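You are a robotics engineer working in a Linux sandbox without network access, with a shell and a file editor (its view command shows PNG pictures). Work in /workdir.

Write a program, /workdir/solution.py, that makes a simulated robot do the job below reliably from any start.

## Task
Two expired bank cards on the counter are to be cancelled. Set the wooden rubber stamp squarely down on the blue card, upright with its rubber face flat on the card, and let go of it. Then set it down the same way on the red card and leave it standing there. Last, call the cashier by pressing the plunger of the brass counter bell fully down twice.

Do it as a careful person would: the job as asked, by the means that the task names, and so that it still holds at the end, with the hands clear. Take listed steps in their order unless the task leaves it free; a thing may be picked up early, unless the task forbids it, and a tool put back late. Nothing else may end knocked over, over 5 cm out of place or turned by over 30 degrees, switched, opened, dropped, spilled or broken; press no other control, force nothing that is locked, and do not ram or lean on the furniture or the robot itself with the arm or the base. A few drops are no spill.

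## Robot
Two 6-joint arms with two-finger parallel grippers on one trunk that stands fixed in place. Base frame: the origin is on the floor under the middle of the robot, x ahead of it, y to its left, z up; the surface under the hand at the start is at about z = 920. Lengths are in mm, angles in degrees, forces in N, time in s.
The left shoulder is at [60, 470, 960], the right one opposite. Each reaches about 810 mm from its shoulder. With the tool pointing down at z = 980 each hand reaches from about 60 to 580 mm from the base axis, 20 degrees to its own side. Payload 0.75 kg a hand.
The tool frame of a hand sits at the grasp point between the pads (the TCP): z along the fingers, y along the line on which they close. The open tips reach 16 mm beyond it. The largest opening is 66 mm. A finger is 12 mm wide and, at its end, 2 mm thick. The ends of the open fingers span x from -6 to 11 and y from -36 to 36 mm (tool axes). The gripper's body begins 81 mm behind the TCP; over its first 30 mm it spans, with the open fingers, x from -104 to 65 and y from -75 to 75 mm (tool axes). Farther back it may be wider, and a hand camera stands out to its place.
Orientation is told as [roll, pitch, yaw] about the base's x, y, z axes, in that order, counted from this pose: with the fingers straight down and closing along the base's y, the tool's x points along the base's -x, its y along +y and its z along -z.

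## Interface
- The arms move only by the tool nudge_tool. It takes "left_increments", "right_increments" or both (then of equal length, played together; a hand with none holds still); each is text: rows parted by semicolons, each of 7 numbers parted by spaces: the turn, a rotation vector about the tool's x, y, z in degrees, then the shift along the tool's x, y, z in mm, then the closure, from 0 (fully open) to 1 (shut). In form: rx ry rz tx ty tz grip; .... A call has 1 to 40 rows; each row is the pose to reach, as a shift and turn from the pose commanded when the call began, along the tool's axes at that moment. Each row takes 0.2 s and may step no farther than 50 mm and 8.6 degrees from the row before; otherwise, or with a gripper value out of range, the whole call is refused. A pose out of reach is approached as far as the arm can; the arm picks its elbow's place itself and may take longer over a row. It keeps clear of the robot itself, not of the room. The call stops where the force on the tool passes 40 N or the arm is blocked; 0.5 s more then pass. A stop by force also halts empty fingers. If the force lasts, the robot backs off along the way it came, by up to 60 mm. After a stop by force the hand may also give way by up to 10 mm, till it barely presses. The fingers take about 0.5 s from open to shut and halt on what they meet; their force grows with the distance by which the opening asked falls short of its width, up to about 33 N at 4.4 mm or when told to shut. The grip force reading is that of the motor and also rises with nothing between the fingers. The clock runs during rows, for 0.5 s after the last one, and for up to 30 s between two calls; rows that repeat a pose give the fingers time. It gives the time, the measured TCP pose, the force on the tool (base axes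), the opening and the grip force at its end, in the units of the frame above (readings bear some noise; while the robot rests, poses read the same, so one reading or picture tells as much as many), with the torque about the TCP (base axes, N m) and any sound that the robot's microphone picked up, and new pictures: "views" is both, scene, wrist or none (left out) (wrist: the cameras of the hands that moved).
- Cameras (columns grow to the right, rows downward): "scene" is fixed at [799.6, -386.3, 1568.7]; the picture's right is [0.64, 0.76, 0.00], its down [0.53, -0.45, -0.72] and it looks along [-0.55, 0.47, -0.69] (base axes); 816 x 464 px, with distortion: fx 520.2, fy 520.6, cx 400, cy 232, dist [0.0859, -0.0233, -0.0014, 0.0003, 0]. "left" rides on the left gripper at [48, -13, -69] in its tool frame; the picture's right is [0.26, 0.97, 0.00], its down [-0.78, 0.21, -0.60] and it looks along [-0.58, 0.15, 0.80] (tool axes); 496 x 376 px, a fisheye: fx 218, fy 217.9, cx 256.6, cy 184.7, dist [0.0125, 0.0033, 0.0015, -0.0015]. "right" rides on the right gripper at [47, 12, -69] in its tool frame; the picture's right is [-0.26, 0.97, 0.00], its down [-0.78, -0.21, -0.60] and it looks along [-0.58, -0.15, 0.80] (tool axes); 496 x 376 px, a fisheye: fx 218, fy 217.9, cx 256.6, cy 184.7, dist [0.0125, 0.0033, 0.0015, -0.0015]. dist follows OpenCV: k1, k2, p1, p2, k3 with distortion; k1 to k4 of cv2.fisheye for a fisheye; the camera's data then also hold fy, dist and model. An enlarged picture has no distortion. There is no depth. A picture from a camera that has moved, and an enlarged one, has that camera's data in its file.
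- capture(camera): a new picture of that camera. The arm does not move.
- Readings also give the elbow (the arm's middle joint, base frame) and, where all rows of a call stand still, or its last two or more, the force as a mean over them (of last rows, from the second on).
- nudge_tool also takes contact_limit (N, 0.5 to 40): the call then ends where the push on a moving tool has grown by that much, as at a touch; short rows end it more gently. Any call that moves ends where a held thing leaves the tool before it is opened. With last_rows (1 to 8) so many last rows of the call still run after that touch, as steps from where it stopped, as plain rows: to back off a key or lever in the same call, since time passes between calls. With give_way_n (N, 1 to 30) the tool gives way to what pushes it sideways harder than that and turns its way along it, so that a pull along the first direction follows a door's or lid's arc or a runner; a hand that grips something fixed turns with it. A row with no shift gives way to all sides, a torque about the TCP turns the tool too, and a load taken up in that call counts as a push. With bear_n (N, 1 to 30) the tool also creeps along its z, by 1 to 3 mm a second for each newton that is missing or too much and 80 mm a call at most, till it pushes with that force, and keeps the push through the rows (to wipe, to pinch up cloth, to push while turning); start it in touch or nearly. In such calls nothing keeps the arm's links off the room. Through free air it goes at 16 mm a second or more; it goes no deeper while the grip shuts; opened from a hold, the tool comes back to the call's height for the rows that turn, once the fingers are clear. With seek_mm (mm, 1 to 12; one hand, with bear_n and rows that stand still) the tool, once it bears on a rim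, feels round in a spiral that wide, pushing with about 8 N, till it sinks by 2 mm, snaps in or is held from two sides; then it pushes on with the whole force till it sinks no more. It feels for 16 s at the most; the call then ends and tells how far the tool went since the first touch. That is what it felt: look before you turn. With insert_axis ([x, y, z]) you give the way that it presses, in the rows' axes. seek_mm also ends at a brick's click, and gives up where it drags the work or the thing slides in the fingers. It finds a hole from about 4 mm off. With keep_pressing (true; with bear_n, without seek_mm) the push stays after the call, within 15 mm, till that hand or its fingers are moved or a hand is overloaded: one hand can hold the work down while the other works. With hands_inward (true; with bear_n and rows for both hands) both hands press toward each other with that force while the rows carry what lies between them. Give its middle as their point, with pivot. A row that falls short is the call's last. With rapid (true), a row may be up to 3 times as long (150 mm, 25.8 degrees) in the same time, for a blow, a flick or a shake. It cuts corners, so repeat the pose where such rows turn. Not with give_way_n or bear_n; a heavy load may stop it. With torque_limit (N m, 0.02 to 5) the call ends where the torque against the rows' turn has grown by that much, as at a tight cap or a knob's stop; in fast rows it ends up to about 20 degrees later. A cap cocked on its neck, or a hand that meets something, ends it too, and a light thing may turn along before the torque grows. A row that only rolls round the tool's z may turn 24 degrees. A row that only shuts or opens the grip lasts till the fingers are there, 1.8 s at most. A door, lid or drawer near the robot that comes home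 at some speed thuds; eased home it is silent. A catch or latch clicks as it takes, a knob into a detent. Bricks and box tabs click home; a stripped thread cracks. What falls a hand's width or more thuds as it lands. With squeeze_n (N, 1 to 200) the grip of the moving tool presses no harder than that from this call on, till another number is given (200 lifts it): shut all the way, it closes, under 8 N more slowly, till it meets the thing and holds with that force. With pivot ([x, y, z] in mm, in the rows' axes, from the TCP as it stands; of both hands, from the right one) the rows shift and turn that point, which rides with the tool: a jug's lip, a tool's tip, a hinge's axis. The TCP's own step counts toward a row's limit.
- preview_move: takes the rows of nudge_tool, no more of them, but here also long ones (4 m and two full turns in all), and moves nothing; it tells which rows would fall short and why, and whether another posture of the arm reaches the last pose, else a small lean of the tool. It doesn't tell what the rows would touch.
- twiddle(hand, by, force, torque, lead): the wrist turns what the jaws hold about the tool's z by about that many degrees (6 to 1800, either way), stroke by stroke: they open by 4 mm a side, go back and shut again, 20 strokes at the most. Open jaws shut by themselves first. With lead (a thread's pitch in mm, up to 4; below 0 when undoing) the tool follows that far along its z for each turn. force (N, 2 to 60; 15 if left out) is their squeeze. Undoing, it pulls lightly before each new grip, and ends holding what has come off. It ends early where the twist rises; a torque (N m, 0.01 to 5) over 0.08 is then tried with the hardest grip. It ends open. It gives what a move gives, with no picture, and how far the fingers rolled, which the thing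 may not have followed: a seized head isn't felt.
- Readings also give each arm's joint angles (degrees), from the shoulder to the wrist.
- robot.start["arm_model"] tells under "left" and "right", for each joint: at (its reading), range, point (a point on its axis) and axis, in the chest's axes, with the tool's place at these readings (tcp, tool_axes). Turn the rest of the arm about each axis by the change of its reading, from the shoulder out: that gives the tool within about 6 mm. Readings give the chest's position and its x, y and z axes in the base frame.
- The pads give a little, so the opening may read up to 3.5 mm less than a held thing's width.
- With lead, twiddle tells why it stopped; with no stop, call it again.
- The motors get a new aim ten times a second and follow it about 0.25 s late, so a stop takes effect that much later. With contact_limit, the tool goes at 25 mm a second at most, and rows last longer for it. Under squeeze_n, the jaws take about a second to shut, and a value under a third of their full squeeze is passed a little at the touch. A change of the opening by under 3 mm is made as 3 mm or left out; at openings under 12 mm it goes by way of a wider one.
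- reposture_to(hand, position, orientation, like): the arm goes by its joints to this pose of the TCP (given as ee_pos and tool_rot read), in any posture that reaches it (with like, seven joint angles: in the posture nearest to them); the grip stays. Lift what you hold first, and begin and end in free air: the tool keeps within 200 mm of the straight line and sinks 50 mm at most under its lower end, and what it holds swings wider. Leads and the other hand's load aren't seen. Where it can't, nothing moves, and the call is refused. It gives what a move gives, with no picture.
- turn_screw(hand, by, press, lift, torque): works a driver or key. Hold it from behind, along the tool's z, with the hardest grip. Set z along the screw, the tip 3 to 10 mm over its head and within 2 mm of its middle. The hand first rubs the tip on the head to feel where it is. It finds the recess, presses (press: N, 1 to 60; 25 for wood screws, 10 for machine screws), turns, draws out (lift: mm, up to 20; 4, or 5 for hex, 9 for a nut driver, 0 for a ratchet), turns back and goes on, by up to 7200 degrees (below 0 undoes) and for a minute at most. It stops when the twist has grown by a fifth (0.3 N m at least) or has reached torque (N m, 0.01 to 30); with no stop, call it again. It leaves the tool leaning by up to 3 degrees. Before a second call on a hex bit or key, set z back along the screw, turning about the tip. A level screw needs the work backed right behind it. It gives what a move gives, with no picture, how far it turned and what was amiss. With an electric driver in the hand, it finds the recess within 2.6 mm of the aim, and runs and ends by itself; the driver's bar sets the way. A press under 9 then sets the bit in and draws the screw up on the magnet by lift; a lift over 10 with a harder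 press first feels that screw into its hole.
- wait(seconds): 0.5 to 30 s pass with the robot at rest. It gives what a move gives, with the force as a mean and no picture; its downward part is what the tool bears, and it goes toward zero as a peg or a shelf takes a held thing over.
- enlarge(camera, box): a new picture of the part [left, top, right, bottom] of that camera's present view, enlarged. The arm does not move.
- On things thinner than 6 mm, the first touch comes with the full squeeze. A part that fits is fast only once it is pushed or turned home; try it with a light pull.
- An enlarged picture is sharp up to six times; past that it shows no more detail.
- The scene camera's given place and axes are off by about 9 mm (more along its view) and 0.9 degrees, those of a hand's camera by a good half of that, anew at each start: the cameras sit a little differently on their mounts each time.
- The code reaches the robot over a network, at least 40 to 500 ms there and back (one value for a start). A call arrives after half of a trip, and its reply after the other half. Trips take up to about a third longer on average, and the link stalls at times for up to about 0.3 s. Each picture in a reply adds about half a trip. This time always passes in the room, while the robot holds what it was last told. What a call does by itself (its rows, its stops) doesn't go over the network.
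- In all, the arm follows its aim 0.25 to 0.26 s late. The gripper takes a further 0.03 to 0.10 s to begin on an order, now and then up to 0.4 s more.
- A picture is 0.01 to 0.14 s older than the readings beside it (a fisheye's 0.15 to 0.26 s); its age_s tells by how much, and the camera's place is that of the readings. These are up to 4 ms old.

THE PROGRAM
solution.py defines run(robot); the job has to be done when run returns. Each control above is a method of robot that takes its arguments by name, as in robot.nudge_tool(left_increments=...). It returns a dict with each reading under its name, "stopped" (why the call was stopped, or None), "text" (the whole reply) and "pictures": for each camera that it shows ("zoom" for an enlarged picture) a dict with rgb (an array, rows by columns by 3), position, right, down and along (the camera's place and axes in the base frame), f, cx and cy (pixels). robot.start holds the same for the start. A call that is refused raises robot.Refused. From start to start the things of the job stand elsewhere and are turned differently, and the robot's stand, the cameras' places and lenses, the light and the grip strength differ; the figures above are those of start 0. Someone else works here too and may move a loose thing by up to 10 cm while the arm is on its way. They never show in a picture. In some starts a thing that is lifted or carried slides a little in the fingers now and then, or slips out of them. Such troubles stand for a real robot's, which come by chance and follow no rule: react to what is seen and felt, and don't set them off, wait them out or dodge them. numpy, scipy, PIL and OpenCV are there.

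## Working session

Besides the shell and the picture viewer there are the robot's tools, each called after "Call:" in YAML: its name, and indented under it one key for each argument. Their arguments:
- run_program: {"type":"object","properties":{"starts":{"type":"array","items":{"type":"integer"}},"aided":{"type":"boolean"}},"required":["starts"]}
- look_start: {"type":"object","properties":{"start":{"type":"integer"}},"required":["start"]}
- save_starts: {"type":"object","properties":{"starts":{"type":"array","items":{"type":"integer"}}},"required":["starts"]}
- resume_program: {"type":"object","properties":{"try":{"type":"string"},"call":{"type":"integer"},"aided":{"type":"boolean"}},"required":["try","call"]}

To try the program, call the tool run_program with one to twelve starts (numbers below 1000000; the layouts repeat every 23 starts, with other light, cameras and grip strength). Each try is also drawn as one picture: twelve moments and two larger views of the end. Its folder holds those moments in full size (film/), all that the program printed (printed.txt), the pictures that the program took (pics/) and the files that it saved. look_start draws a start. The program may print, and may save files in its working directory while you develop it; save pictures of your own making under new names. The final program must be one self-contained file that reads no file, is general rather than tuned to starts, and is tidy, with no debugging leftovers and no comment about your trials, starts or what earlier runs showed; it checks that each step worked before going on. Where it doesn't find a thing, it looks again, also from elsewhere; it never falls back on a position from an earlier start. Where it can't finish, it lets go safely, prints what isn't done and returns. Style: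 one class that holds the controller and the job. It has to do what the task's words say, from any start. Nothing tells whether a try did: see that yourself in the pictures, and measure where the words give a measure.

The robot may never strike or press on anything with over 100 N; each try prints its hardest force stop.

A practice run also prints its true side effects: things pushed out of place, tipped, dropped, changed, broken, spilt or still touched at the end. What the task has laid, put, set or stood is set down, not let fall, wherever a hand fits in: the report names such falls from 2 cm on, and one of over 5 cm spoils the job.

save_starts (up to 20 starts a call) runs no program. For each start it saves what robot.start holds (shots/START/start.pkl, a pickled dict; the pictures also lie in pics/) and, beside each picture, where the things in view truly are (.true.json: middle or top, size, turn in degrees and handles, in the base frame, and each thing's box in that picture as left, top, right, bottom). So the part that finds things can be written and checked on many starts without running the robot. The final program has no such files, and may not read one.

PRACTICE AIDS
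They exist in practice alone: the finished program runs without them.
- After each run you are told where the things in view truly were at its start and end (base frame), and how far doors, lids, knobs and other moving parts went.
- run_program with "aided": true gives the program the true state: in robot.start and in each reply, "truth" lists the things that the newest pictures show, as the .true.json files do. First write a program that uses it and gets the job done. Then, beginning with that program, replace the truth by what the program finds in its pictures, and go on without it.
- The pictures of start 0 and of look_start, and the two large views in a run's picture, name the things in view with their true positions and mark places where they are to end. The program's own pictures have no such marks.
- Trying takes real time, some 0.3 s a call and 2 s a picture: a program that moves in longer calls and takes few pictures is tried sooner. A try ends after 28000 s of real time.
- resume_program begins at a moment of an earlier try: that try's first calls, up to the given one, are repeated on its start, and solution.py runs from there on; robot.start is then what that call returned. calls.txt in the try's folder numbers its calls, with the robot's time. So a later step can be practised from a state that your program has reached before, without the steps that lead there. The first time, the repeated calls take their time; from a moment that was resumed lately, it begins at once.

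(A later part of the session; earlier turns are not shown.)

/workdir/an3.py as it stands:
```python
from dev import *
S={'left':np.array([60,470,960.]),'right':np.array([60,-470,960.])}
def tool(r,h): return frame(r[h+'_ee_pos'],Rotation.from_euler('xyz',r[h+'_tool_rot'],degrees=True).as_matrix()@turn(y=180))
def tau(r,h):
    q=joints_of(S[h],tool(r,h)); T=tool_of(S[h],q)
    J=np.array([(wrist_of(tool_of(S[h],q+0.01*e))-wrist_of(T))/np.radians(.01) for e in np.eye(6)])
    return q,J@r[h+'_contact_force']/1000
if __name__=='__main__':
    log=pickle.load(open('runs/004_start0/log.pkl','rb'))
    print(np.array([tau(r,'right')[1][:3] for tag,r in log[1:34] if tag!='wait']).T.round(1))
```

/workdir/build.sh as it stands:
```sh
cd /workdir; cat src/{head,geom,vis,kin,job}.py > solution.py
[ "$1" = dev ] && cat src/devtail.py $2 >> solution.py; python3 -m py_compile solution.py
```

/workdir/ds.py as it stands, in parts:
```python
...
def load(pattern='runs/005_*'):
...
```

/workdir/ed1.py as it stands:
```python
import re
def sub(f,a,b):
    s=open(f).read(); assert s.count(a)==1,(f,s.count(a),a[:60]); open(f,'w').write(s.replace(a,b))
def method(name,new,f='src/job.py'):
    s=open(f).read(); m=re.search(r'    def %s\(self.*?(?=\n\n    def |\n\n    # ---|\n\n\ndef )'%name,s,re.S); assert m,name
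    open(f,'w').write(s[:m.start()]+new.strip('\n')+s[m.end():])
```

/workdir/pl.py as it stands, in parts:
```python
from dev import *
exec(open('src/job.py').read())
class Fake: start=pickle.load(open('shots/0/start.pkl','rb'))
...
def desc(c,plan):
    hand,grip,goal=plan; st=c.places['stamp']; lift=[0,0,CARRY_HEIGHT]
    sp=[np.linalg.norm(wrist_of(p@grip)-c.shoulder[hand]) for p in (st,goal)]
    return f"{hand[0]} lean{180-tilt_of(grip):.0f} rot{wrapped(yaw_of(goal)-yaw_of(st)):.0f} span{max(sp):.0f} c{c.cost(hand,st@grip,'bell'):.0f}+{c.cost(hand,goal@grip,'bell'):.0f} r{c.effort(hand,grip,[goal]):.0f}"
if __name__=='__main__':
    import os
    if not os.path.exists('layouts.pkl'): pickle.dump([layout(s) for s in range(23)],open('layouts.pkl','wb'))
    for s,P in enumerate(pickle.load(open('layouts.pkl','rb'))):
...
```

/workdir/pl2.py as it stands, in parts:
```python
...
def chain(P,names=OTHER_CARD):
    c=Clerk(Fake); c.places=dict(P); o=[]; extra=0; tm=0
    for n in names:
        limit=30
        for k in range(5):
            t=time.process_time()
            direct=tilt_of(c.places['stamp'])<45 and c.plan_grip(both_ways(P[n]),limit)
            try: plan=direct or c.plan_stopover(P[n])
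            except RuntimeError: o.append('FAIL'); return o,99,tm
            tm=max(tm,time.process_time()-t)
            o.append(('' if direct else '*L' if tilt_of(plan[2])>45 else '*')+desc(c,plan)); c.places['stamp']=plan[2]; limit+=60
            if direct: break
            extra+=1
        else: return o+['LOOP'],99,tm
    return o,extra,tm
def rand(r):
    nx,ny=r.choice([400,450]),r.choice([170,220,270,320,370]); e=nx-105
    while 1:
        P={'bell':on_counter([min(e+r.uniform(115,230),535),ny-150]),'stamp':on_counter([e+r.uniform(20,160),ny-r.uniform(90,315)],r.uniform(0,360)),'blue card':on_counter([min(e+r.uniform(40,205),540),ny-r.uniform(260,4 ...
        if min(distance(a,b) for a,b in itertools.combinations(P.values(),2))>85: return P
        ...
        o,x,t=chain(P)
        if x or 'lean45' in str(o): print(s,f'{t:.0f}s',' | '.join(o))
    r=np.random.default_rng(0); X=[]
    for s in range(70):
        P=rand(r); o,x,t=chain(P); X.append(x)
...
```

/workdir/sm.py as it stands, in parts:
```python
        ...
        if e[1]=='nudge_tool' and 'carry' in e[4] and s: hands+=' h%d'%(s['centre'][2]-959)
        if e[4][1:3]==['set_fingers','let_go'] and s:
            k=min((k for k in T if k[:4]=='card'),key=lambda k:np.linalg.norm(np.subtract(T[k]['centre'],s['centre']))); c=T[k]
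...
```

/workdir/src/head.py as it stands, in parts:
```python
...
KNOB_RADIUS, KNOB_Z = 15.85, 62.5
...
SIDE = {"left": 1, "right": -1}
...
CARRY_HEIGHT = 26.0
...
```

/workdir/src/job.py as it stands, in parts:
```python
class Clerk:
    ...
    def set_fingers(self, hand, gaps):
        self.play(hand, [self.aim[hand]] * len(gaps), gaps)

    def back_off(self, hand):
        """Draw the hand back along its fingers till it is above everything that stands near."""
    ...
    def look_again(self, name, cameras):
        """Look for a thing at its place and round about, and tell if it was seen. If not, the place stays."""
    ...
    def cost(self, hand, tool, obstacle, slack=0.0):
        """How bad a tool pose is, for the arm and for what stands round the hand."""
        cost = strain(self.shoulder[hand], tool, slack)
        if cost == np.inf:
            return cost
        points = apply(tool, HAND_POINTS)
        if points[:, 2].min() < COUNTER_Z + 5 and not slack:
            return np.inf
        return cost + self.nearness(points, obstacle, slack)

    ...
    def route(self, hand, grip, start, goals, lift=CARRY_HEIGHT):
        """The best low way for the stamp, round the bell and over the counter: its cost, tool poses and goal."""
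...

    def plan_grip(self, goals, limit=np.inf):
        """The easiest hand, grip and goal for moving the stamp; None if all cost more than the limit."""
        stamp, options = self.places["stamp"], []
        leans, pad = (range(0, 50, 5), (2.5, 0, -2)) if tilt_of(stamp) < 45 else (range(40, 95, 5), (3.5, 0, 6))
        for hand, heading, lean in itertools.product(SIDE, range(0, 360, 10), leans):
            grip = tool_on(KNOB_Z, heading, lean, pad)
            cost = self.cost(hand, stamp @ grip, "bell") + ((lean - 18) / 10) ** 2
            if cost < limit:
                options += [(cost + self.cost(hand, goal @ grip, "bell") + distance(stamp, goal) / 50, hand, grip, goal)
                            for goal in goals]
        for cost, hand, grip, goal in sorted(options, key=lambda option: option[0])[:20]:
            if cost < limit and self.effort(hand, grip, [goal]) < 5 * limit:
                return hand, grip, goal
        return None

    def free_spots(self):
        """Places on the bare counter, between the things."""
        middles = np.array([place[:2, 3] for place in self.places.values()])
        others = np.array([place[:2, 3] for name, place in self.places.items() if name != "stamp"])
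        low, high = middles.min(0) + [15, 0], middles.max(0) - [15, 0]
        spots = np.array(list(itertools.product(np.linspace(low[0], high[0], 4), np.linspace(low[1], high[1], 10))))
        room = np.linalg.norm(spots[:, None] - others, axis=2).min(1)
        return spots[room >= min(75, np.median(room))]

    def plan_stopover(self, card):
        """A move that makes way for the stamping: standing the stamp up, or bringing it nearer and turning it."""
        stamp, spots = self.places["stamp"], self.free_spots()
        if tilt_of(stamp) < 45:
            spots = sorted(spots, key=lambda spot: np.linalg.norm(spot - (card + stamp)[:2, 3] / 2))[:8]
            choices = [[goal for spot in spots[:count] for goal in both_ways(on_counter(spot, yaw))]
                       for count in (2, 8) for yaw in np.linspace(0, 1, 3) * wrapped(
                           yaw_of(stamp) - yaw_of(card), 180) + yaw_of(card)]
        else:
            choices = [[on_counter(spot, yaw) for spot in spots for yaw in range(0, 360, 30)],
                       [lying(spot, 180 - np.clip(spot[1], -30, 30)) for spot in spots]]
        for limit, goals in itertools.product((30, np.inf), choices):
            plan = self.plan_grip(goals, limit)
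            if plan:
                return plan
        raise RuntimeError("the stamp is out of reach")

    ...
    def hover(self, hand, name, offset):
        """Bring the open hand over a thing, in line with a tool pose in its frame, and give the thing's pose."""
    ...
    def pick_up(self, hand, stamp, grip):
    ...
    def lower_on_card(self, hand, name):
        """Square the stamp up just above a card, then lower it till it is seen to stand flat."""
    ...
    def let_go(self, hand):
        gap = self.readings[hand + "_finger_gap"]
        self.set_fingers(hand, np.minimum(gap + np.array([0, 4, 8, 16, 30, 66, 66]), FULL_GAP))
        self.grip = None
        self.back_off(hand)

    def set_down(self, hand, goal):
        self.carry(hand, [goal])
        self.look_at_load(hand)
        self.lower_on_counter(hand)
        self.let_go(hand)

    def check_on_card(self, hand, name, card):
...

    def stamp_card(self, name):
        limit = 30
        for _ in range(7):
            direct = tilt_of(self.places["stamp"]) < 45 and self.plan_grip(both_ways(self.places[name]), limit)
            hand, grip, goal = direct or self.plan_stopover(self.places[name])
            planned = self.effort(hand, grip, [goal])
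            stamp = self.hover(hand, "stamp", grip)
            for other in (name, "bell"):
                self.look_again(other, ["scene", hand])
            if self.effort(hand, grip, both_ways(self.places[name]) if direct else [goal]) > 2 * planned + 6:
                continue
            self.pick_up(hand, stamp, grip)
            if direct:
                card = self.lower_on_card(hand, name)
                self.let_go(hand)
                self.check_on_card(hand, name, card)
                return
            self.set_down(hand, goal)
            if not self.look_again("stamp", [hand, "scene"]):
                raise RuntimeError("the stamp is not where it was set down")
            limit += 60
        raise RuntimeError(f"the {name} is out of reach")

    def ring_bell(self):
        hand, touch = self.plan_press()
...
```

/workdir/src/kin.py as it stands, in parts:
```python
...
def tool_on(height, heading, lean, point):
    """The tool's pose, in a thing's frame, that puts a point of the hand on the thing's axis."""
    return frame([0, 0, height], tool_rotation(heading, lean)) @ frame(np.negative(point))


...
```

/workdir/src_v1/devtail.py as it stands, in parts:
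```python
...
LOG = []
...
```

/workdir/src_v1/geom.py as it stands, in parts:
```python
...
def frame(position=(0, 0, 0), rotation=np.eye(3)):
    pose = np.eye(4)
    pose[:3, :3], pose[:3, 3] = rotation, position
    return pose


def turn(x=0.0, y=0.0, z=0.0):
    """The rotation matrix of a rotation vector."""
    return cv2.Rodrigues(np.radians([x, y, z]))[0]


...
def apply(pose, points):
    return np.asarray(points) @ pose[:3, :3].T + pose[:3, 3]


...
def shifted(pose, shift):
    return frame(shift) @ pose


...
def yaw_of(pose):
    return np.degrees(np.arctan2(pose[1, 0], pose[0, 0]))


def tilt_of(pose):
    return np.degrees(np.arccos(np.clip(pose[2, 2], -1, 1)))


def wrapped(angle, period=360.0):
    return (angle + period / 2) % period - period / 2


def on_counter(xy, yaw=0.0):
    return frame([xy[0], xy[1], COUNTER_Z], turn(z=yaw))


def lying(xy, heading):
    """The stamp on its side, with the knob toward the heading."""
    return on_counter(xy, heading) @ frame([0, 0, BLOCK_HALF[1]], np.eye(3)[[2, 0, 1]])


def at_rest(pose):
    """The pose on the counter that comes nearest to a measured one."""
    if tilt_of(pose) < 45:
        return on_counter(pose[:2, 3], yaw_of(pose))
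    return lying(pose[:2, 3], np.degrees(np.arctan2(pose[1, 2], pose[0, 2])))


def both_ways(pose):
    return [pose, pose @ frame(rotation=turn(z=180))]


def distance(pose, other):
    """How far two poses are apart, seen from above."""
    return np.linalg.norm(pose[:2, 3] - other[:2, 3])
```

```bash
cd /workdir && cat > e5.py <<'E'
from ed1 import *
J='src/job.py'
sub(J,"COUNTER_Z + 5 and not slack:","COUNTER_Z + 5:")
method('effort','''
    def effort(self, hand, grip, stamp, goals):
        return self.route(hand, grip, shifted(stamp, [0, 0, CARRY_HEIGHT]), goals)[0]
''')
method('plan_grip','''
    def plan_grip(self, stamp, goals, slack):
        """The easiest hand, grip and goal for moving the stamp from a pose, or None."""
        limit, options = np.inf if slack else 30, []
        leans, pad = (range(0, 50, 5), (2.5, 0, -2)) if upright(stamp) else (range(40, 95, 5), (3.5, 0, 6))
        for hand, heading, lean in itertools.product(SIDE, range(0, 360, 10), leans):
            grip = tool_on(KNOB_Z, heading, lean, pad)
            cost = self.cost(hand, stamp @ grip, "bell", slack) + ((lean - 18) / 10) ** 2
            if cost < limit:
                options += [(cost + self.cost(hand, goal @ grip, "bell", slack) + distance(stamp, goal) / 50,
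                             hand, grip, goal) for goal in goals]
        for cost, hand, grip, goal in sorted(options, key=lambda option: option[0])[:20]:
            if cost < limit and self.effort(hand, grip, stamp, [goal]) < 4 * limit:
                return hand, grip, goal
        return None
''')
sub(J,"min(75, np.median(room))","min(85, np.percentile(room, 75))")
method('plan_stopover','''
    def moves_toward(self, card, slack):
        """Plans, or None for those that fail, for the next move of the stamp; the better kinds come first."""
        stamp, spots = self.places["stamp"], self.free_spots()
        if not upright(stamp):
            yield self.plan_grip(stamp, [on_counter(spot, yaw) for spot in spots for yaw in range(0, 360, 30)], slack)
            yield self.plan_grip(stamp, [lying(spot, 180 - np.clip(spot[1], -30, 30)) for spot in spots], slack)
            return
        yield self.plan_grip(stamp, both_ways(card), slack)
        spots = sorted(spots, key=lambda spot: np.linalg.norm(spot - (card + stamp)[:2, 3] / 2))
        halfway = yaw_of(card) + wrapped(yaw_of(stamp) - yaw_of(card), 180) / 2
        for spot, yaw in itertools.product(spots, halfway + np.array([0, 45, -45])):
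            stopover = on_counter(spot, yaw)
            yield self.plan_grip(stopover, both_ways(card), slack) and self.plan_grip(stamp, both_ways(stopover), slack)

    def plan_move(self, card):
        for slack in (0, 0.5):
            for plan in filter(None, self.moves_toward(card, slack)):
                return plan
        raise RuntimeError("the stamp or the card is out of reach")
''')
method('stamp_card','''
    def stamp_card(self, name):
        """Set the stamp on a card; by way of the bare counter if it is lying or one grip won't do."""
        for _ in range(7):
            hand, grip, goal = self.plan_move(self.places[name])
            direct = distance(goal, self.places[name]) == 0
            planned = self.effort(hand, grip, self.places["stamp"], [goal])
            stamp = self.hover(hand, "stamp", grip)
            for other in (name, "bell"):
                self.look_again(other, ["scene", hand])
            goals = both_ways(self.places[name]) if direct else [goal]
            if self.effort(hand, grip, self.places["stamp"], goals) > 2 * planned + 6:
                continue
            self.pick_up(hand, stamp, grip)
            if direct:
                card = self.lower_on_card(hand, name)
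                self.let_go(hand)
                self.check_on_card(hand, name, card)
                return
            self.set_down(hand, goal)
            if not self.look_again("stamp", [hand, "scene"]):
                raise RuntimeError("the stamp is not where it was set down")
        raise RuntimeError(f"the stamp does not get to the {name}")
''')
sub('src/geom.py','''def wrapped(''','''def upright(pose):
    return tilt_of(pose) < 45


def wrapped(''')
sub('src/geom.py','    if tilt_of(pose) < 45:','    if upright(pose):')
sub('pl.py',"c.effort(hand,grip,[goal])","c.effort(hand,grip,st,[goal])")
sub('pl2.py',"""            direct=tilt_of(c.places['stamp'])<45 and c.plan_grip(both_ways(P[n]),limit)
            try: plan=direct or c.plan_stopover(P[n])
""","""            try: plan=c.plan_move(P[n]); direct=distance(plan[2],P[n])==0
""")
open('pl2.py','a').write('''    X=[]
    for s in range(40):
        P=rand(r); P['stamp']=lying((P['stamp']+P['blue card'])[:2,3]/2,r.uniform(0,360)); o,x,t=chain(P,['blue card']); X.append(x)
        if x>2 or s<2: print([list(map(int,p[:2,3])) for p in P.values()],f'{t:.0f}s',' | '.join(o)[:170])
    print(np.unique(X,return_counts=True))
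''')
E
python3 e5.py; time python3 pl2.py
```

```text
1 0s l lean30 rot36 span539 c0+2 r5 | r lean45 rot-86 span544 c3+4 r10
9 0s l lean45 rot20 span549 c4+3 r8 | r lean25 rot68 span527 c0+1 r4
11 0s r lean45 rot53 span539 c2+4 r8 | r lean20 rot10 span518 c0+0 r1
(array([0, 1]), array([59, 11]))
[[514, 20], [463, -80], [540, -116], [409, -248]] 0s *r lean50 rot-89 span493 c4+4 r12 | r lean35 rot49 span527 c2+1 r7
[[475, 70], [411, -27], [457, -76], [524, -205]] 0s *r lean50 rot132 span489 c4+3 r15 | r lean30 rot-44 span543 c2+1 r12
[[507, 20], [356, -93], [367, -198], [425, -319]] 0s FAIL
[[495, 120], [386, -13], [430, -10], [336, -258]] 0s FAIL
[[470, 120], [423, -14], [476, -129], [328, -151]] 0s FAIL
[[519, 70], [479, 9], [537, -78], [466, -257]] 0s FAIL
[[483, 170], [376, -13], [435, -73], [428, -209]] 0s FAIL
[[535, 70], [468, 32], [530, -44], [455, -263]] 0s FAIL
[[493, 170], [376, 82], [361, -31], [457, -113]] 0s FAIL
[[535, 20], [456, -132], [482, -201], [388, -355]] 0s FAIL
[[503, 120], [413, 73], [471, 2], [448, -158]] 0s FAIL
[[466, 220], [409, 47], [463, 25], [443, -123]] 0s FAIL
[[443, 120], [357, 11], [348, -55], [426, -136]] 0s FAIL
[[535, 170], [491, 95], [540, 28], [478, -96]] 0s FAIL
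[[500, 220], [474, 62], [500, 23], [443, -58]] 0s FAIL
[[471, 120], [486, 5], [538, 0], [442, -123]] 0s FAIL
[[494, 20], [465, -135], [540, -173], [512, -301]] 0s FAIL
[[534, 170], [469, 42], [540, -40], [418, -17]] 0s FAIL
(array([ 1, 99]), array([24, 16]))
real	0m50.754s
user	0m49.743s
sys	0m0.090s
```

```bash
cd /workdir && cat > e6.py <<'E'
from ed1 import *
J='src/job.py'
sub(J,'''        leans, pad = (range(0, 50, 5), (2.5, 0, -2)) if upright(stamp) else (range(40, 95, 5), (3.5, 0, 6))
        for hand, heading, lean in itertools.product(SIDE, range(0, 360, 10), leans):
            grip = tool_on(KNOB_Z, heading, lean, pad)
            cost = self.cost(hand, stamp @ grip, "bell", slack) + ((lean - 18) / 10) ** 2
            if cost < limit:
''','''        knob = frame([0, 0, KNOB_Z], stamp[:3, :3].T)
        pad = (2.5, 0, -2) if upright(stamp) else (3.5, 0, 6)
        for hand, heading, lean in itertools.product(SIDE, range(0, 360, 10), range(0, 50, 5)):
            grip = knob @ tool_on(0, heading, lean, pad)
            askew = abs(grip[2, 1])
            cost = self.cost(hand, stamp @ grip, "bell", slack) + ((lean - 18) / 10) ** 2 + (askew / 0.15) ** 2
            if cost < limit and askew < 0.55:
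''')
E
python3 e6.py; sed -i 's/range(70)/range(10)/; s/range(40)/range(60)/' pl2.py; time python3 pl2.py
```

```text
1 0s l lean30 rot36 span541 c0+2 r5 | r lean45 rot-86 span544 c3+4 r10
9 0s l lean45 rot20 span550 c4+3 r8 | r lean25 rot68 span529 c1+1 r4
11 0s r lean45 rot53 span539 c2+4 r8 | r lean20 rot10 span516 c0+0 r1
(array([0, 1]), array([8, 2]))
[[520, 170], [430, 38], [434, -44], [336, -181]] 0s *Ll lean90 rot33 span543 c2+0 r6 | *Ll lean90 rot0 span518 c0+0 r1 | *Ll lean90 rot0 span518 c0+0 r1 | *Ll lean90 rot0 span518 c0+0 r1 | *Ll lean90 rot0 span518 c0+0 r1 |
[[535, 220], [416, 90], [399, -3], [514, -29]] 0s *Ll lean90 rot69 span519 c1+0 r3 | *Ll lean90 rot0 span504 c0+0 r0 | *Ll lean90 rot0 span504 c0+0 r0 | *Ll lean90 rot0 span504 c0+0 r0 | *Ll lean90 rot0 span504 c0+0 r0 |
[[522, 70], [464, -43], [495, -120], [484, -210]] 0s FAIL
[[535, 70], [421, -3], [397, -116], [449, -232]] 0s FAIL
[[504, 170], [446, 33], [452, -31], [418, -177]] 0s *Ll lean90 rot24 span554 cinf+0 r8 | *Ll lean90 rot0 span507 c0+0 r2 | *Ll lean90 rot0 span507 c0+0 r2 | *Ll lean90 rot0 span507 c0+0 r2 | *Ll lean90 rot0 span507 c0+0 r2
[[535, 20], [431, -97], [397, -129], [443, -363]] 0s FAIL
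[[490, 120], [408, 32], [483, -44], [468, -181]] 0s *Ll lean90 rot58 span543 c7+1 r16 | *Ll lean90 rot0 span539 c1+1 r28 | *Ll lean90 rot0 span548 c1+4 r108 | *Ll lean90 rot0 span557 c3+inf r157 | *Ll lean90 rot0 span561 c
[[493, 20], [366, -47], [405, -96], [490, -197]] 0s *Lr lean90 rot-86 span528 c1+0 r5 | *Lr lean90 rot0 span430 c0+0 r0 | *Lr lean90 rot0 span440 c0+0 r0 | *Lr lean90 rot0 span447 c0+0 r0 | *Lr lean90 rot0 span447 c0+0 r0 
[[535, 70], [446, -99], [503, -196], [540, -282]] 0s FAIL
[[510, 170], [440, 76], [439, -66], [358, -38]] 0s FAIL
[[526, 70], [467, -39], [496, -129], [484, -233]] 0s FAIL
[[485, 120], [406, -50], [462, -70], [376, -179]] 0s FAIL
[[476, 120], [468, -23], [533, -61], [428, -111]] 0s FAIL
[[457, 220], [406, 119], [443, 96], [453, -124]] 0s *Ll lean90 rot104 span546 c19+3 r28 | *Ll lean90 rot0 span550 c5+6 r15 | *Ll lean90 rot0 span562 cinf+inf r14 | *Ll lean90 rot0 span560 cinf+inf r20 | *Ll lean90 rot0 spa
[[440, 20], [379, -141], [443, -199], [345, -298]] 0s *Lr lean90 rot144 span552 c5+3 r13 | *Lr lean90 rot0 span469 c0+0 r0 | *Lr lean90 rot0 span469 c0+0 r0 | *Lr lean90 rot0 span469 c0+0 r0 | *Lr lean90 rot0 span469 c0+0 r0
[[503, 120], [414, -9], [447, -103], [400, -214]] 0s FAIL
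[[464, 20], [354, -69], [375, -137], [493, -256]] 0s FAIL
[[535, 20], [448, -120], [405, -109], [422, -242]] 0s *Lr lean90 rot-64 span521 c1+0 r3 | *Lr lean90 rot0 span505 c0+0 r0 | *Lr lean90 rot0 span505 c0+0 r0 | *Lr lean90 rot0 span505 c0+0 r0 | *Lr lean90 rot0 span505 c0+0 r0 
[[507, 220], [434, 55], [478, 6], [381, -162]] 0s FAIL
[[439, 220], [412, 97], [474, 88], [407, -30]] 0s FAIL
[[501, 70], [411, -45], [446, -73], [451, -314]] 0s *Lr lean90 rot-14 span524 c0+0 r1 | *Lr lean90 rot0 span455 c0+0 r0 | *Lr lean90 rot0 span466 c0+0 r0 | *Lr lean90 rot0 span469 c0+0 r0 | *Lr lean90 rot0 span469 c0+0 r0 
[[504, 20], [380, -101], [355, -235], [468, -344]] 0s FAIL
[[498, 20], [389, -106], [461, -166], [376, -256]] 0s *Lr lean90 rot-81 span501 c1+0 r4 | *Lr lean90 rot0 span475 c0+0 r0 | *Lr lean90 rot0 span475 c0+0 r0 | *Lr lean90 rot0 span475 c0+0 r0 | *Lr lean90 rot0 span475 c0+0 r0 
[[491, 220], [419, 85], [461, 71], [440, -47]] 0s FAIL
[[503, 120], [494, -30], [523, -82], [465, -242]] 0s FAIL
[[491, 120], [364, 32], [337, -15], [444, -206]] 0s FAIL
[[506, 20], [413, -157], [392, -244], [504, -271]] 0s *Lr lean90 rot7 span458 c0+0 r0 | *Lr lean90 rot0 span458 c0+0 r0 | *Lr lean90 rot0 span458 c0+0 r0 | *Lr lean90 rot0 span458 c0+0 r0 | *Lr lean90 rot0 span458 c0+0 r0 | 
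[[483, 20], [414, -147], [490, -190], [422, -319]] 0s *Lr lean90 rot87 span524 c2+0 r6 | *Lr lean90 rot0 span485 c0+0 r0 | *Lr lean90 rot0 span485 c0+0 r0 | *Lr lean90 rot0 span485 c0+0 r0 | *Lr lean90 rot0 span485 c0+0 r0 |
[[517, 170], [441, 35], [471, -76], [375, -173]] 0s FAIL
[[486, 170], [445, 48], [473, -6], [348, -37]] 0s FAIL
[[431, 120], [380, 4], [432, -95], [344, -124]] 0s *Ll lean90 rot-29 span562 cinf+0 r13 | *Ll lean90 rot0 span516 c0+0 r11 | *Ll lean90 rot0 span516 c0+0 r11 | *Ll lean90 rot0 span516 c0+0 r11 | *Ll lean90 rot0 span516 c0
[[504, 70], [433, -59], [490, -57], [328, -162]] 0s FAIL
[[498, 220], [476, 77], [540, 60], [424, -118]] 0s FAIL
[[535, 70], [444, -17], [478, -55], [515, -163]] 0s *Lr lean90 rot-7 span560 cinf+4 r16 | *Lr lean90 rot0 span522 c0+0 r1 | *Lr lean90 rot0 span533 c0+1 r3 | *Lr lean90 rot0 span536 c1+1 r5 | *Lr lean90 rot0 span536 c1+1 r
[[535, 20], [432, -65], [446, -186], [403, -272]] 0s FAIL
[[535, 170], [453, 69], [500, 26], [434, -179]] 0s FAIL
[[524, 220], [459, 85], [417, 66], [476, -49]] 0s *Ll lean90 rot-41 span553 c5+0 r10 | *Ll lean90 rot0 span500 c0+0 r2 | *Ll lean90 rot0 span500 c0+0 r2 | *Ll lean90 rot0 span500 c0+0 r2 | *Ll lean90 rot0 span500 c0+0 r2
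[[505, 120], [378, -34], [366, -101], [462, -66]] 0s *Lr lean90 rot-31 span562 c0+inf r14 | *Lr lean90 rot0 span559 cinf+inf r19 | *Lr lean90 rot0 span559 cinf+inf r19 | *Lr lean90 rot0 span559 cinf+inf r19 | *Lr lean90 rot
[[495, 20], [448, -89], [530, -143], [474, -224]] 0s FAIL
[[535, 70], [437, 9], [476, -102], [538, -194]] 0s FAIL
[[501, 70], [415, -40], [479, -179], [331, -263]] 0s FAIL
[[422, 20], [333, -139], [345, -211], [475, -167]] 0s *Lr lean90 rot-141 span496 c2+0 r8 | *Lr lean90 rot0 span453 c0+0 r0 | *Lr lean90 rot0 span453 c0+0 r0 | *Lr lean90 rot0 span453 c0+0 r0 | *Lr lean90 rot0 span453 c0+0 r0
[[535, 120], [467, 19], [487, -119], [410, -258]] 0s FAIL
[[535, 170], [412, -34], [433, -97], [521, -47]] 0s FAIL
[[453, 20], [381, -151], [376, -235], [496, -194]] 0s *Lr lean90 rot-53 span447 c0+0 r2 | *Lr lean90 rot0 span442 c0+0 r0 | *Lr lean90 rot0 span442 c0+0 r0 | *Lr lean90 rot0 span442 c0+0 r0 | *Lr lean90 rot0 span442 c0+0 r0 
[[512, 170], [399, 41], [409, -41], [458, -207]] 0s FAIL
[[535, 120], [447, 34], [513, -61], [432, -183]] 0s *Ll lean90 rot-15 span560 cinf+3 r16 | *Ll lean90 rot0 span521 c0+0 r3 | *Ll lean90 rot0 span521 c0+0 r3 | *Ll lean90 rot0 span521 c0+0 r3 | *Ll lean90 rot0 span521 c0+0 
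[[492, 70], [401, -125], [461, -181], [334, -296]] 0s FAIL
[[450, 170], [355, 68], [394, -23], [491, -57]] 0s *Ll lean90 rot-68 span535 c3+0 r7 | *Ll lean90 rot0 span496 c0+0 r0 | *Ll lean90 rot0 span504 c0+0 r2 | *Ll lean90 rot0 span510 c0+0 r4 | *Ll lean90 rot0 span510 c0+0 r4 
[[535, 170], [479, -11], [540, -44], [470, -175]] 0s FAIL
[[501, 120], [518, -9], [540, -54], [404, -231]] 0s FAIL
[[535, 20], [410, -32], [422, -117], [385, -276]] 0s FAIL
[[503, 120], [470, -18], [528, -5], [520, -152]] 0s FAIL
[[476, 120], [351, 43], [350, -18], [471, -109]] 0s FAIL
[[521, 220], [395, 67], [458, 47], [445, -157]] 0s *Ll lean90 rot66 span517 c0+0 r3 | *Ll lean90 rot0 span474 c0+0 r0 | *Ll lean90 rot0 span484 c0+0 r0 | *Ll lean90 rot0 span494 c0+0 r2 | *Ll lean90 rot0 span498 c0+0 r2 |
[[535, 120], [457, 64], [535, 8], [402, -158]] 0s FAIL
[[522, 70], [457, -11], [470, -59], [540, -125]] 0s FAIL
[[495, 70], [436, -81], [458, -122], [342, -171]] 0s *Lr lean90 rot57 span557 cinf+0 r12 | *Lr lean90 rot0 span527 c0+0 r3 | *Lr lean90 rot0 span527 c0+0 r3 | *Lr lean90 rot0 span527 c0+0 r3 | *Lr lean90 rot0 span527 c0+0 r
[[533, 70], [429, -30], [467, -97], [527, -191]] 0s FAIL
[[495, 20], [449, -62], [494, -92], [400, -217]] 0s FAIL
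(array([99]), array([60]))
real	0m42.031s
user	0m41.359s
sys	0m0.093s
```

```bash
cd /workdir && cat > e7.py <<'E'
from ed1 import *
J='src/job.py'
sub(J,'''        pad = (2.5, 0, -2) if upright(stamp) else (3.5, 0, 6)
        for hand, heading, lean in itertools.product(SIDE, range(0, 360, 10), range(0, 50, 5)):
''','''        pad, least_lean = ((2.5, 0, -2), 0) if upright(stamp) else ((4.5, 0, 7.5), -45)
        for hand, heading, lean in itertools.product(SIDE, range(0, 360, 10), range(least_lean, 50, 5)):
''')
sub(J,'''            askew = abs(grip[2, 1])
            cost = self.cost(hand, stamp @ grip, "bell", slack) + ((lean - 18) / 10) ** 2 + (askew / 0.15) ** 2
''','''            askew, leaning = abs(grip[2, 1]), (lean - 18) / 10 if upright(stamp) else lean / 25
            cost = self.cost(hand, stamp @ grip, "bell", slack) + leaning ** 2 + (askew / 0.15) ** 2
''')
sub('pl2.py',"if x>2 or s<2: print([list(map(int,p[:2,3])) for p in P.values()],f'{t:.0f}s',' | '.join(o)[:170])","if x>2 and X.count(99)<9: print([list(map(int,p[:2,3])) for p in list(P.values())[:2]],apply(P['stamp'],[0,0,KNOB_Z])[:2].round(),' | '.join(o)[:80])")
sub('pl2.py',"if x or 'lean45' in str(o)","if x")
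E
python3 e7.py; time python3 pl2.py
```

```text
(array([0, 1]), array([8, 2]))
[[535, 70], [421, -3]] [478. -29.] FAIL
[[517, 170], [441, 35]] [497.  63.] *Ll lean123 rot123 span551 c6+0 r18 | *l lean51 rot-90 span509 c4+3 r9 | *l lean
[[535, 170], [412, -34]] [473. -51.] FAIL
(array([ 1,  2,  3, 99]), array([43, 14,  1,  2]))
real	1m21.457s
user	1m20.755s
sys	0m0.130s
```

```bash
cd /workdir && cat > mkhooks.py <<'E'
import pickle,sys
L=pickle.load(open('layouts.pkl','rb'))
tests={tuple(L[int(a.split(':')[0])%23]['stamp'][:2,3].tolist()):a.split(':')[1] for a in sys.argv[1:]}
open('src/hooks.py','w').write('TESTS=%r\n'%tests+'''
_Dev=Dev
class Dev(_Dev):
    test=None
    def once(self,k):
        if self.test is None:
            for e in LOG:
                for t in (e[3] if e[0]=='call' else e[1] if e[0]=='start' else {}).get('truth',[]):
                    if t['name']=='rubber stamp' and self.test is None:
                        self.test=TESTS[min(TESTS,key=lambda p:np.hypot(*np.subtract(p,t['centre'][:2])))].split(',')
        for t in self.test or []:
            if t.split('=')[0]==k: self.test.remove(t); LOG.append(('setback','TEST '+t)); return t
    def hover(self,hand,name,offset):
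        t=self.once(name)
        if t: self.places[name]=shifted(self.places[name],[0,-float(t.split('=')[1]),0])
        return super().hover(hand,name,offset)
    def bring_over_card(self,hand,name):
        if self.once('card'): self.places[name]=shifted(self.places[name],[-50,-60,0])@frame(rotation=turn(z=25))
        if self.once('swing'): self.grip=self.grip@frame([2,0,3],turn(y=17))
        return super().bring_over_card(hand,name)
    def play(self,hand,aims,gaps=None):
        aims=list(aims)
        if self.grip is not None and gaps is None and len(aims)>14 and self.once('drop'):
            k=len(aims)//2
            super().play(hand,aims[:k+3],[0]*(k-1)+[60]*4)
            self.back_off(hand); self.set_fingers(hand,[0,0,0]); raise RuntimeError('dropped')
        return super().play(hand,aims,gaps)
    def stamp_card(self,name):
        t=self.once('lay')
        if t:
            st=self.places['stamp']; best=[]
            for hand,h,spot,d in itertools.product(SIDE,(90,270),self.free_spots(),(-20,0,20)):
                grip=tool_on(KNOB_Z,h,50,(4.5,0,7.5))
                goal=lying(spot,float(t.split('=')[1])+d)
                for goal in both_ways(goal): best.append((self.cost(hand,st@grip,'bell',.5)+self.cost(hand,goal@grip,'bell',.5),hand,grip,goal))
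            c,hand,grip,goal=min(best,key=lambda b:b[0]); print('lay',round(c,1))
            if c<np.inf:
                self.pick_up(hand,self.hover(hand,'stamp',grip),grip); self.set_down(hand,goal); raise RuntimeError('laid')
        return super().stamp_card(name)
''')
E
python3 mkhooks.py 58:none 70:card,bell=70 78:swing,stamp=35 79:lay=180 84:lay=100 91:drop,stamp=90 && bash build.sh dev src/hooks.py
```

```text
(no output)
```

Call:
run_program:
  starts: [58,70,78,79,84,91]
  aided: true

```text
start 58: the program ran to its end; ended at 169 s after 122 calls; force stops 0; side effects: none; picture: runs/009_start58/film.png
truly, at the start (base frame, mm): rubber stamp middle [352.0, 59.0, 959.0], turned -120.0 degrees; bank card middle [475.0, -74.0, 920.0], turned 133.0 degrees; bank card middle [415.0, -283.0, 920.0], turned -50.0 degrees; bell plunger middle [443.0, 70.0, 978.0], slid to -0.0 (shut 0.0, open 7.0); fifty banknote middle [400.0, 220.0, 921.0], its own corners [[433.0, 155.0, 920.0], [433.0, 285.0, 920.0], [367.0, 285.0, 920.0], [367.0, 155.0, 921.0]], 100% lying open; counter bell middle [443.0, 70.0, 944.0], turned 90.0 degrees; delivery note middle [630.0, 270.0, 920.0], its own corners [[707.0, 223.0, 920.0], [700.0, 328.0, 920.0], [552.0, 317.0, 920.0], [560.0, 213.0, 920.0]], 100% lying open
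truly, at the end (base frame, mm): rubber stamp middle [416.0, -283.0, 960.0], turned 131.0 degrees; bank card middle [475.0, -74.0, 920.0], turned 133.0 degrees; bank card middle [415.0, -283.0, 920.0], turned -50.0 degrees; bell plunger middle [446.0, 67.0, 978.0], slid to -0.0 (shut 0.0, open 7.0); fifty banknote middle [400.0, 220.0, 921.0], its own corners [[433.0, 155.0, 920.0], [433.0, 285.0, 920.0], [367.0, 285.0, 920.0], [367.0, 155.0, 921.0]], 100% lying open; counter bell middle [446.0, 67.0, 944.0], turned 90.0 degrees
truly, parts that move: bell plunger slides from 0 (shut) to 7 (open) mm: -0 at the start, -0 to 7 on the way, -0 at the end; till void key slides from 0 (shut) to 4 (open) mm: -0 at the start, -0 to -0 on the way, -0 at the end; till clear key slides from 0 (shut) to 4 (open) mm: -0 at the start, -0 to -0 on the way, -0 at the end; till 9 key slides from 0 (shut) to 4 (open) mm: -0 at the start, -0 to -0 on the way, -0 at the end; cash drawer slides from 0 (shut) to 170 (open) mm: 1 at the start, 1 to 1 on the way, 1 at the end; till 8 key slides from 0 (shut) to 4 (open) mm: -0 at the start, -0 to -0 on the way, -0 at the end; till 7 key slides from 0 (shut) to 4 (open) mm: -0 at the start, -0 to -0 on the way, -0 at the end; till cash key slides from 0 (shut) to 4 (open) mm: -0 at the start, -0 to -0 on the way, -0 at the end

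start 70: the program ran to its end; ended at 195 s after 110 calls; force stops 0; side effects: none; picture: runs/009_start70/film.png
truly, at the start (base frame, mm): rubber stamp middle [334.0, 31.0, 959.0], turned -95.0 degrees; bank card middle [475.0, 39.0, 920.0], turned -59.0 degrees; bank card middle [370.0, -104.0, 920.0], turned 35.0 degrees; bell plunger middle [426.0, 170.0, 978.0], slid to -0.0 (shut 0.0, open 7.0); counter bell middle [426.0, 170.0, 944.0], turned 90.0 degrees; fifty banknote middle [400.0, 320.0, 921.0], its own corners [[433.0, 255.0, 920.0], [433.0, 385.0, 920.0], [367.0, 385.0, 920.0], [367.0, 255.0, 921.0]], 100% lying open; delivery note middle [630.0, 370.0, 920.0], its own corners [[707.0, 323.0, 920.0], [700.0, 428.0, 920.0], [553.0, 417.0, 920.0], [560.0, 312.0, 920.0]], 100% lying open
truly, at the end (base frame, mm): rubber stamp middle [369.0, -108.0, 960.0], turned 32.0 degrees; bank card middle [475.0, 39.0, 920.0], turned -59.0 degrees; bank card middle [370.0, -104.0, 920.0], turned 35.0 degrees; bell plunger middle [428.0, 169.0, 978.0], slid to -0.0 (shut 0.0, open 7.0); fifty banknote middle [400.0, 320.0, 921.0], its own corners [[433.0, 255.0, 920.0], [433.0, 385.0, 920.0], [367.0, 385.0, 920.0], [367.0, 255.0, 921.0]], 100% lying open; counter bell middle [428.0, 169.0, 944.0], turned 90.0 degrees
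truly, parts that move: bell plunger slides from 0 (shut) to 7 (open) mm: -0 at the start, -0 to 7 on the way, -0 at the end; till cash key slides from 0 (shut) to 4 (open) mm: -0 at the start, -0 to -0 on the way, -0 at the end
Setback: the bell is not where it was seen

start 78: the program ran to its end; ended at 182 s after 136 calls; force stops 0; side effects: none; picture: runs/009_start78/film.png
truly, at the start (base frame, mm): rubber stamp middle [388.0, 146.0, 959.0], turned -165.0 degrees; bank card middle [453.0, -63.0, 920.0], turned 35.0 degrees; bank card middle [326.0, -141.0, 920.0], turned -77.0 degrees; bell plunger middle [507.0, 170.0, 978.0], slid to -0.0 (shut 0.0, open 7.0); fifty banknote middle [400.0, 320.0, 921.0], its own corners [[433.0, 255.0, 920.0], [433.0, 385.0, 920.0], [367.0, 385.0, 920.0], [367.0, 255.0, 921.0]], 100% lying open; counter bell middle [507.0, 170.0, 944.0], turned 90.0 degrees
truly, at the end (base frame, mm): rubber stamp middle [328.0, -140.0, 960.0], turned -77.0 degrees; bank card middle [453.0, -63.0, 920.0], turned 35.0 degrees; bank card middle [326.0, -141.0, 920.0], turned -76.0 degrees; bell plunger middle [510.0, 168.0, 978.0], slid to -0.0 (shut 0.0, open 7.0); fifty banknote middle [400.0, 320.0, 921.0], its own corners [[433.0, 255.0, 920.0], [433.0, 385.0, 920.0], [367.0, 385.0, 920.0], [367.0, 255.0, 921.0]], 100% lying open; counter bell middle [510.0, 168.0, 944.0], turned 90.0 degrees
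truly, parts that move: bell plunger slides from 0 (shut) to 7 (open) mm: -0 at the start, -0 to 7 on the way, -0 at the end; till void key slides from 0 (shut) to 4 (open) mm: -0 at the start, -0 to -0 on the way, -0 at the end; till clear key slides from 0 (shut) to 4 (open) mm: -0 at the start, -0 to -0 on the way, -0 at the end; till 9 key slides from 0 (shut) to 4 (open) mm: -0 at the start, -0 to -0 on the way, -0 at the end; till cash key slides from 0 (shut) to 4 (open) mm: -0 at the start, -0 to -0 on the way, -0 at the end; till 8 key slides from 0 (shut) to 4 (open) mm: -0 at the start, -0 to -0 on the way, -0 at the end; till no sale key slides from 0 (shut) to 4 (open) mm: -0 at the start, -0 to -0 on the way, -0 at the end; till item key slides from 0 (shut) to 4 (open) mm: -0 at the start, -0 to -0 on the way, -0 at the end
Setback: there is no way to carry the stamp with this grip

start 79: the program ran to its end; ended at 328 s after 247 calls; force stops 0; side effects: none; picture: runs/009_start79/film.png
truly, at the start (base frame, mm): rubber stamp middle [348.0, -5.0, 959.0], turned 4.0 degrees; bank card middle [344.0, -91.0, 920.0], turned 30.0 degrees; bank card middle [375.0, -206.0, 920.0], turned 50.0 degrees; bell plunger middle [508.0, 20.0, 978.0], slid to -0.0 (shut 0.0, open 7.0); counter bell middle [508.0, 20.0, 944.0], turned 90.0 degrees; fifty banknote middle [400.0, 170.0, 921.0], its own corners [[433.0, 105.0, 920.0], [433.0, 235.0, 920.0], [367.0, 235.0, 920.0], [367.0, 105.0, 921.0]], 100% lying open
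truly, at the end (base frame, mm): rubber stamp middle [376.0, -207.0, 960.0], turned 50.0 degrees; bank card middle [344.0, -91.0, 920.0], turned 29.0 degrees; bank card middle [375.0, -206.0, 920.0], turned 50.0 degrees; bell plunger middle [511.0, 16.0, 978.0], slid to -0.0 (shut 0.0, open 7.0); fifty banknote middle [400.0, 170.0, 921.0], its own corners [[433.0, 105.0, 920.0], [433.0, 235.0, 920.0], [367.0, 235.0, 920.0], [367.0, 105.0, 921.0]], 100% lying open
truly, parts that move: bell plunger slides from 0 (shut) to 7 (open) mm: -0 at the start, -0 to 7 on the way, -0 at the end; till void key slides from 0 (shut) to 4 (open) mm: -0 at the start, -0 to -0 on the way, -0 at the end; cash drawer slides from 0 (shut) to 170 (open) mm: 1 at the start, 1 to 1 on the way, 1 at the end; till clear key slides from 0 (shut) to 4 (open) mm: -0 at the start, -0 to -0 on the way, -0 at the end; till 9 key slides from 0 (shut) to 4 (open) mm: -0 at the start, -0 to -0 on the way, -0 at the end; till cash key slides from 0 (shut) to 4 (open) mm: -0 at the start, -0 to -0 on the way, -0 at the end; till 8 key slides from 0 (shut) to 4 (open) mm: -0 at the start, -0 to -0 on the way, -0 at the end; till no sale key slides from 0 (shut) to 4 (open) mm: -0 at the start, -0 to -0 on the way, -0 at the end
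lay 7.0
Setback: laid

start 84: the program ran to its end; ended at 238 s after 173 calls; force stops 0; side effects: none; picture: runs/009_start84/film.png
truly, at the start (base frame, mm): rubber stamp middle [318.0, 5.0, 959.0], turned 110.0 degrees; bank card middle [349.0, -130.0, 920.0], turned 176.0 degrees; bank card middle [430.0, -266.0, 920.0], turned 105.0 degrees; bell plunger middle [420.0, 70.0, 978.0], slid to -0.0 (shut 0.0, open 7.0); fifty banknote middle [400.0, 220.0, 921.0], its own corners [[433.0, 155.0, 920.0], [433.0, 285.0, 920.0], [367.0, 285.0, 920.0], [367.0, 155.0, 921.0]], 100% lying open; counter bell middle [420.0, 70.0, 944.0], turned 90.0 degrees; delivery note middle [630.0, 270.0, 920.0], its own corners [[707.0, 223.0, 920.0], [700.0, 328.0, 920.0], [553.0, 317.0, 920.0], [560.0, 212.0, 920.0]], 100% lying open
truly, at the end (base frame, mm): rubber stamp middle [445.0, -168.0, 960.0], turned -74.0 degrees; bank card middle [347.0, -128.0, 920.0], turned 176.0 degrees; bank card middle [441.0, -168.0, 920.0], turned 104.0 degrees; bell plunger middle [422.0, 67.0, 978.0], slid to -0.0 (shut 0.0, open 7.0); fifty banknote middle [400.0, 220.0, 921.0], its own corners [[433.0, 155.0, 920.0], [433.0, 285.0, 920.0], [367.0, 285.0, 920.0], [367.0, 155.0, 921.0]], 100% lying open; counter bell middle [422.0, 67.0, 944.0], turned 90.0 degrees
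truly, parts that move: bell plunger slides from 0 (shut) to 7 (open) mm: -0 at the start, -0 to 7 on the way, -0 at the end; till 7 key slides from 0 (shut) to 4 (open) mm: -0 at the start, -0 to -0 on the way, -0 at the end; till cash key slides from 0 (shut) to 4 (open) mm: -0 at the start, -0 to -0 on the way, -0 at the end
lay 5.2
Setback: laid

start 91: the program ran to its end; ended at 205 s after 130 calls; force stops 0; side effects: bank card was pushed out of place; picture: runs/009_start91/film.png
truly, at the start (base frame, mm): rubber stamp middle [413.0, -83.0, 959.0], turned 77.0 degrees; bank card middle [337.0, -96.0, 920.0], turned 136.0 degrees; bank card middle [361.0, -196.0, 920.0], turned 164.0 degrees; bell plunger middle [431.0, 70.0, 978.0], slid to -0.0 (shut 0.0, open 7.0); counter bell middle [431.0, 70.0, 944.0], turned 90.0 degrees; fifty banknote middle [400.0, 220.0, 921.0], its own corners [[433.0, 155.0, 920.0], [433.0, 285.0, 920.0], [367.0, 285.0, 920.0], [367.0, 155.0, 921.0]], 100% lying open
truly, at the end (base frame, mm): rubber stamp middle [363.0, -194.0, 960.0], turned 164.0 degrees; bank card middle [391.0, -95.0, 920.0], turned 137.0 degrees; bank card middle [361.0, -196.0, 920.0], turned 164.0 degrees; bell plunger middle [434.0, 66.0, 978.0], slid to -0.0 (shut 0.0, open 7.0); fifty banknote middle [400.0, 220.0, 921.0], its own corners [[433.0, 155.0, 920.0], [433.0, 285.0, 920.0], [367.0, 285.0, 920.0], [367.0, 155.0, 921.0]], 100% lying open; counter bell middle [434.0, 66.0, 944.0], turned 90.0 degrees
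truly, parts that move: bell plunger slides from 0 (shut) to 7 (open) mm: -0 at the start, -0 to 7 on the way, -0 at the end; till cash key slides from 0 (shut) to 4 (open) mm: -0 at the start, -0 to -0 on the way, -0 at the end
Setback: the stamp is not where it was seen
Setback: dropped
```

```bash
cd /workdir && python3 sm.py 009 | cut -c1-230
```

```text
58 168s 122   h11 h31 tilt 4 bell 6c,7,0,7c,7,0 look 2 weak 24  
70 194s 110   h25 h24 h31 tilt 5 bell 7c,7,0,7c,7,0 look 0 weak 8  ['TEST card', 'TEST bell=70', 'the bell is not where it was seen']
78 181s 136   h28 h26 h27 h32 h33 tilt 3 bell 7c,7,0,7c,7,0 look 0 weak 8  ['TEST stamp=35', 'TEST swing', 'there is no way to carry the stamp with this grip']
79 327s 247   h-6 h31 h31 h25 h29 tilt 95 bell 5c,7,7,0,7c,7,0 look 4 weak 69  ['TEST lay=180', 'laid']
84 237s 173   h1 h12 h12 h20 h21 tilt 92 bell 7c,7,0,7c,7,0 look 0 weak 5 [(87, 'card1', 99)] ['TEST lay=100', 'laid']
91 203s 130   h1 h1 h1 h1 h25 h26 tilt 4 bell 7c,7,0,7c,7,0 look 0 weak 2 [(42, 'card0', 54)] ['TEST stamp=90', 'the stamp is not where it was seen', 'TEST drop', 'dropped']
```

```bash
cd /workdir && sed -i "s/e\[4\]\[1:3\]==\['set_fingers','let_go'\]/{'set_fingers','let_go'}<=set(e[4])/" sm.py; python3 tr.py runs/009_start91 34 43 | cut -c1-150; python3 tr.py runs/009_start78 20 32 | cut -c1-190;  python3 tr.py runs/009_start79 22 130 | cut -c1-175 | grep -v -e back_off -e push_down -e '<park'
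```

```text
34 47s r move<line_up [393 -81 1025] g66 Fz6 S 413 -83 959 t0   e(-1 1 -3) |35rz st(0.92 0.93; 0 -2 1)
36 50s r move<line_up [411 -76 982] g66 Fz7 S 413 -83 959 t0   e(-0 -0 -0) |37rz st(0.94 0.81; 0 -2 -0)
38 54s r set_fingers<pick_up [412 -78 978] g27 Fz5 S 413 -83 959 t0  
39 57s r move<pick_up [410 -77 1002] g26 Fz-9 S 412 -83 982 t0   e(-1 0 -2) |40rz st(0.96 0.82; -1 1 4) |41sz be(0.80 1.00; 0 0 3)
!! TEST drop
42 62s r carry<bring_over_card [350 -85 1003] g60 Fz0 S 367 -96 960 t2  
43 64s r move<back_off [345 -100 1044] g60 Fz-9 S 368 -96 960 t0   e(1 -1 -2)

20 26s l move<line_up [389 144 979] g66 Fz0 S 388 146 959 t0   e(1 1 -1) |21lz st(0.64 0.66; 0 -0 1)
22 29s l set_fingers<pick_up [390 142 979] g27 Fz0 S 389 146 959 t0  
23 31s l move<pick_up [389 142 1004] g27 Fz-10 S 389 146 985 t0   e(-0 0 -1) |24lz st(0.82 0.61; 0 2 -0)
!! TEST swing |25sz be(0.82 0.91; 0 -0 -4)
!! there is no way to carry the stamp with this grip |26lz st(0.76 0.13; -4 11 -8) st(0.88 0.43; -2 4 -3) |27sz be(0.80 0.84; 0 -0 -4)
28 34s l carry<set_down [390 138 1006] g27 Fz-7 S 390 142 987 t3   e(2 1 2) |29lz st(0.92 0.37; 0 0 0)
30 37s l move<lower_on_counter [389 138 980] g27 Fz6 S 389 143 960 t3   e(-1 0 -1)
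31 38s l push_down<lower_on_counter [390 138 980] g27 Fz9 S 390 142 960 t2  
32 40s l push_down<lower_on_counter [390 137 980] g27 Fz11 S 390 141 960 t2  
 |22sz st(0.49 0.17; -2 0 -5) |23sz st(0.46 0.10; -1 -6 5) |24sz st(0.44 0.23; 6 -6 -6) |25sz st(0.50 0.45; -7 -16 5) |26sz be(0.16 0.06; -7 -0 -5) |27sz be(0.07 0.22; -4 -0 0
33 45s l travel<survey [402 130 1098] g66 Fz-4 S 348 -5 959 t0   e(2 -0 -2) |34sW |35sz be(0.23 0.59; -3 0 3) |36sz be(0.10 0.16; 18 12 0) |37lW |38lz be(0.69 0.97; 6 -3 -6)
!! TEST lay=180
39 52s l travel<hover [338 60 1051] g66 Fz0 S 348 -5 959 t0   e(0 1 -4) |40sz st(0.88 0.34; 17 20 2) |41sz ca(0.77 1.00; -0 1 0) |42lz ca(0.93 0.81; -21 5 -6) |43lz st(0.90 0.
45 57s l move<line_up [345 41 1014] g66 Fz-0 S 348 -5 959 t0   e(1 1 -2) |46lz st(0.90 0.75; -0 -1 1)
47 60s l move<line_up [346 2 982] g66 Fz0 S 348 -5 959 t0   e(1 1 -3) |48lz st(0.96 0.55; 0 -1 0)
49 61s l move<line_up [347 -1 982] g66 Fz-2 S 348 -5 959 t0   e(0 1 -3) |50lz st(0.75 0.61; 1 0 0)
51 65s l set_fingers<pick_up [347 -2 983] g30 Fz3 S 348 -5 959 t0  
52 67s l move<pick_up [347 -1 1005] g30 Fz-10 S 349 -4 982 t0   e(1 1 -4) |53lz st(0.84 0.57; 0 1 -0) |54sz be(0.30 0.94; -6 8 6) |55lz be(0.50 0.84; 3 -8 -3)
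56 76s l carry<set_down [292 2 954] g29 Fz-2 S 314 0 953 t91   e(-2 -1 -2) |57lz st(0.90 0.49; -1 3 1)
58 79s l move<lower_on_counter [291 2 934] g29 Fz9 S 312 -1 934 t93   e(-1 -0 2)
62 87s l set_fingers<let_go [290 -0 934] g66 Fz2 S 312 -3 934 t93  
!! laid
76 111s r travel<survey [401 -200 1099] g66 Fz-6 S 312 -3 934 t93   e(1 -0 -1) |77sW |78sz st(0.37 0.20; 3 -5 5) |79sz st(0.35 0.11; -9 7 -7) |80sz st(0.45 0.05; -0 -2 1) |81s
94 133s l travel<survey [401 130 1099] g66 Fz-4 S 312 -3 934 t93   e(1 -1 -1) |95sW |96sz st(0.20 0.04; 0 -1 -1) |97sz st(0.22 0.10; 1 0 -0) |98sz st(0.34 0.44; 4 -7 -13) |99s
108 154s l travel<hover [179 6 1053] g66 Fz5 S 312 -3 934 t93   e(-1 1 -2) |109sz st(0.90 0.45; -3 2 3) |110sz ca(1.00 1.00; -0 0 9) |111lz ca(1.00 1.00; 14 -10 2) |112lz st(0
116 162s l move<line_up [252 -1 974] g66 Fz6 S 312 -3 934 t93   e(-2 -1 -0) |117lz st(0.90 0.82; -1 -1 -0)
118 164s l move<line_up [286 0 936] g66 Fz5 S 312 -3 934 t93   e(-1 0 -1) |119lz st(0.84 0.70; -1 -0 -1)
120 168s l set_fingers<pick_up [287 0 935] g30 Fz2 S 312 -3 934 t93  
121 170s l move<pick_up [286 0 960] g30 Fz-10 S 311 -3 958 t93   e(-1 -0 -2) |122lz st(0.88 0.60; -0 -0 1) |123sz be(0.59 0.97; 0 -0 8)
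124 180s l carry<set_down [444 -40 1014] g30 Fz1 S 443 -44 990 t5  
125 180s l carry<set_down [444 -41 1014] g30 Fz1 S 443 -44 990 t5   e(0 2 -4) |126lz st(0.90 0.44; -3 -1 1)
127 183s l move<lower_on_counter [442 -41 992] g30 Fz6 S 441 -44 968 t2   e(1 2 -1)
```

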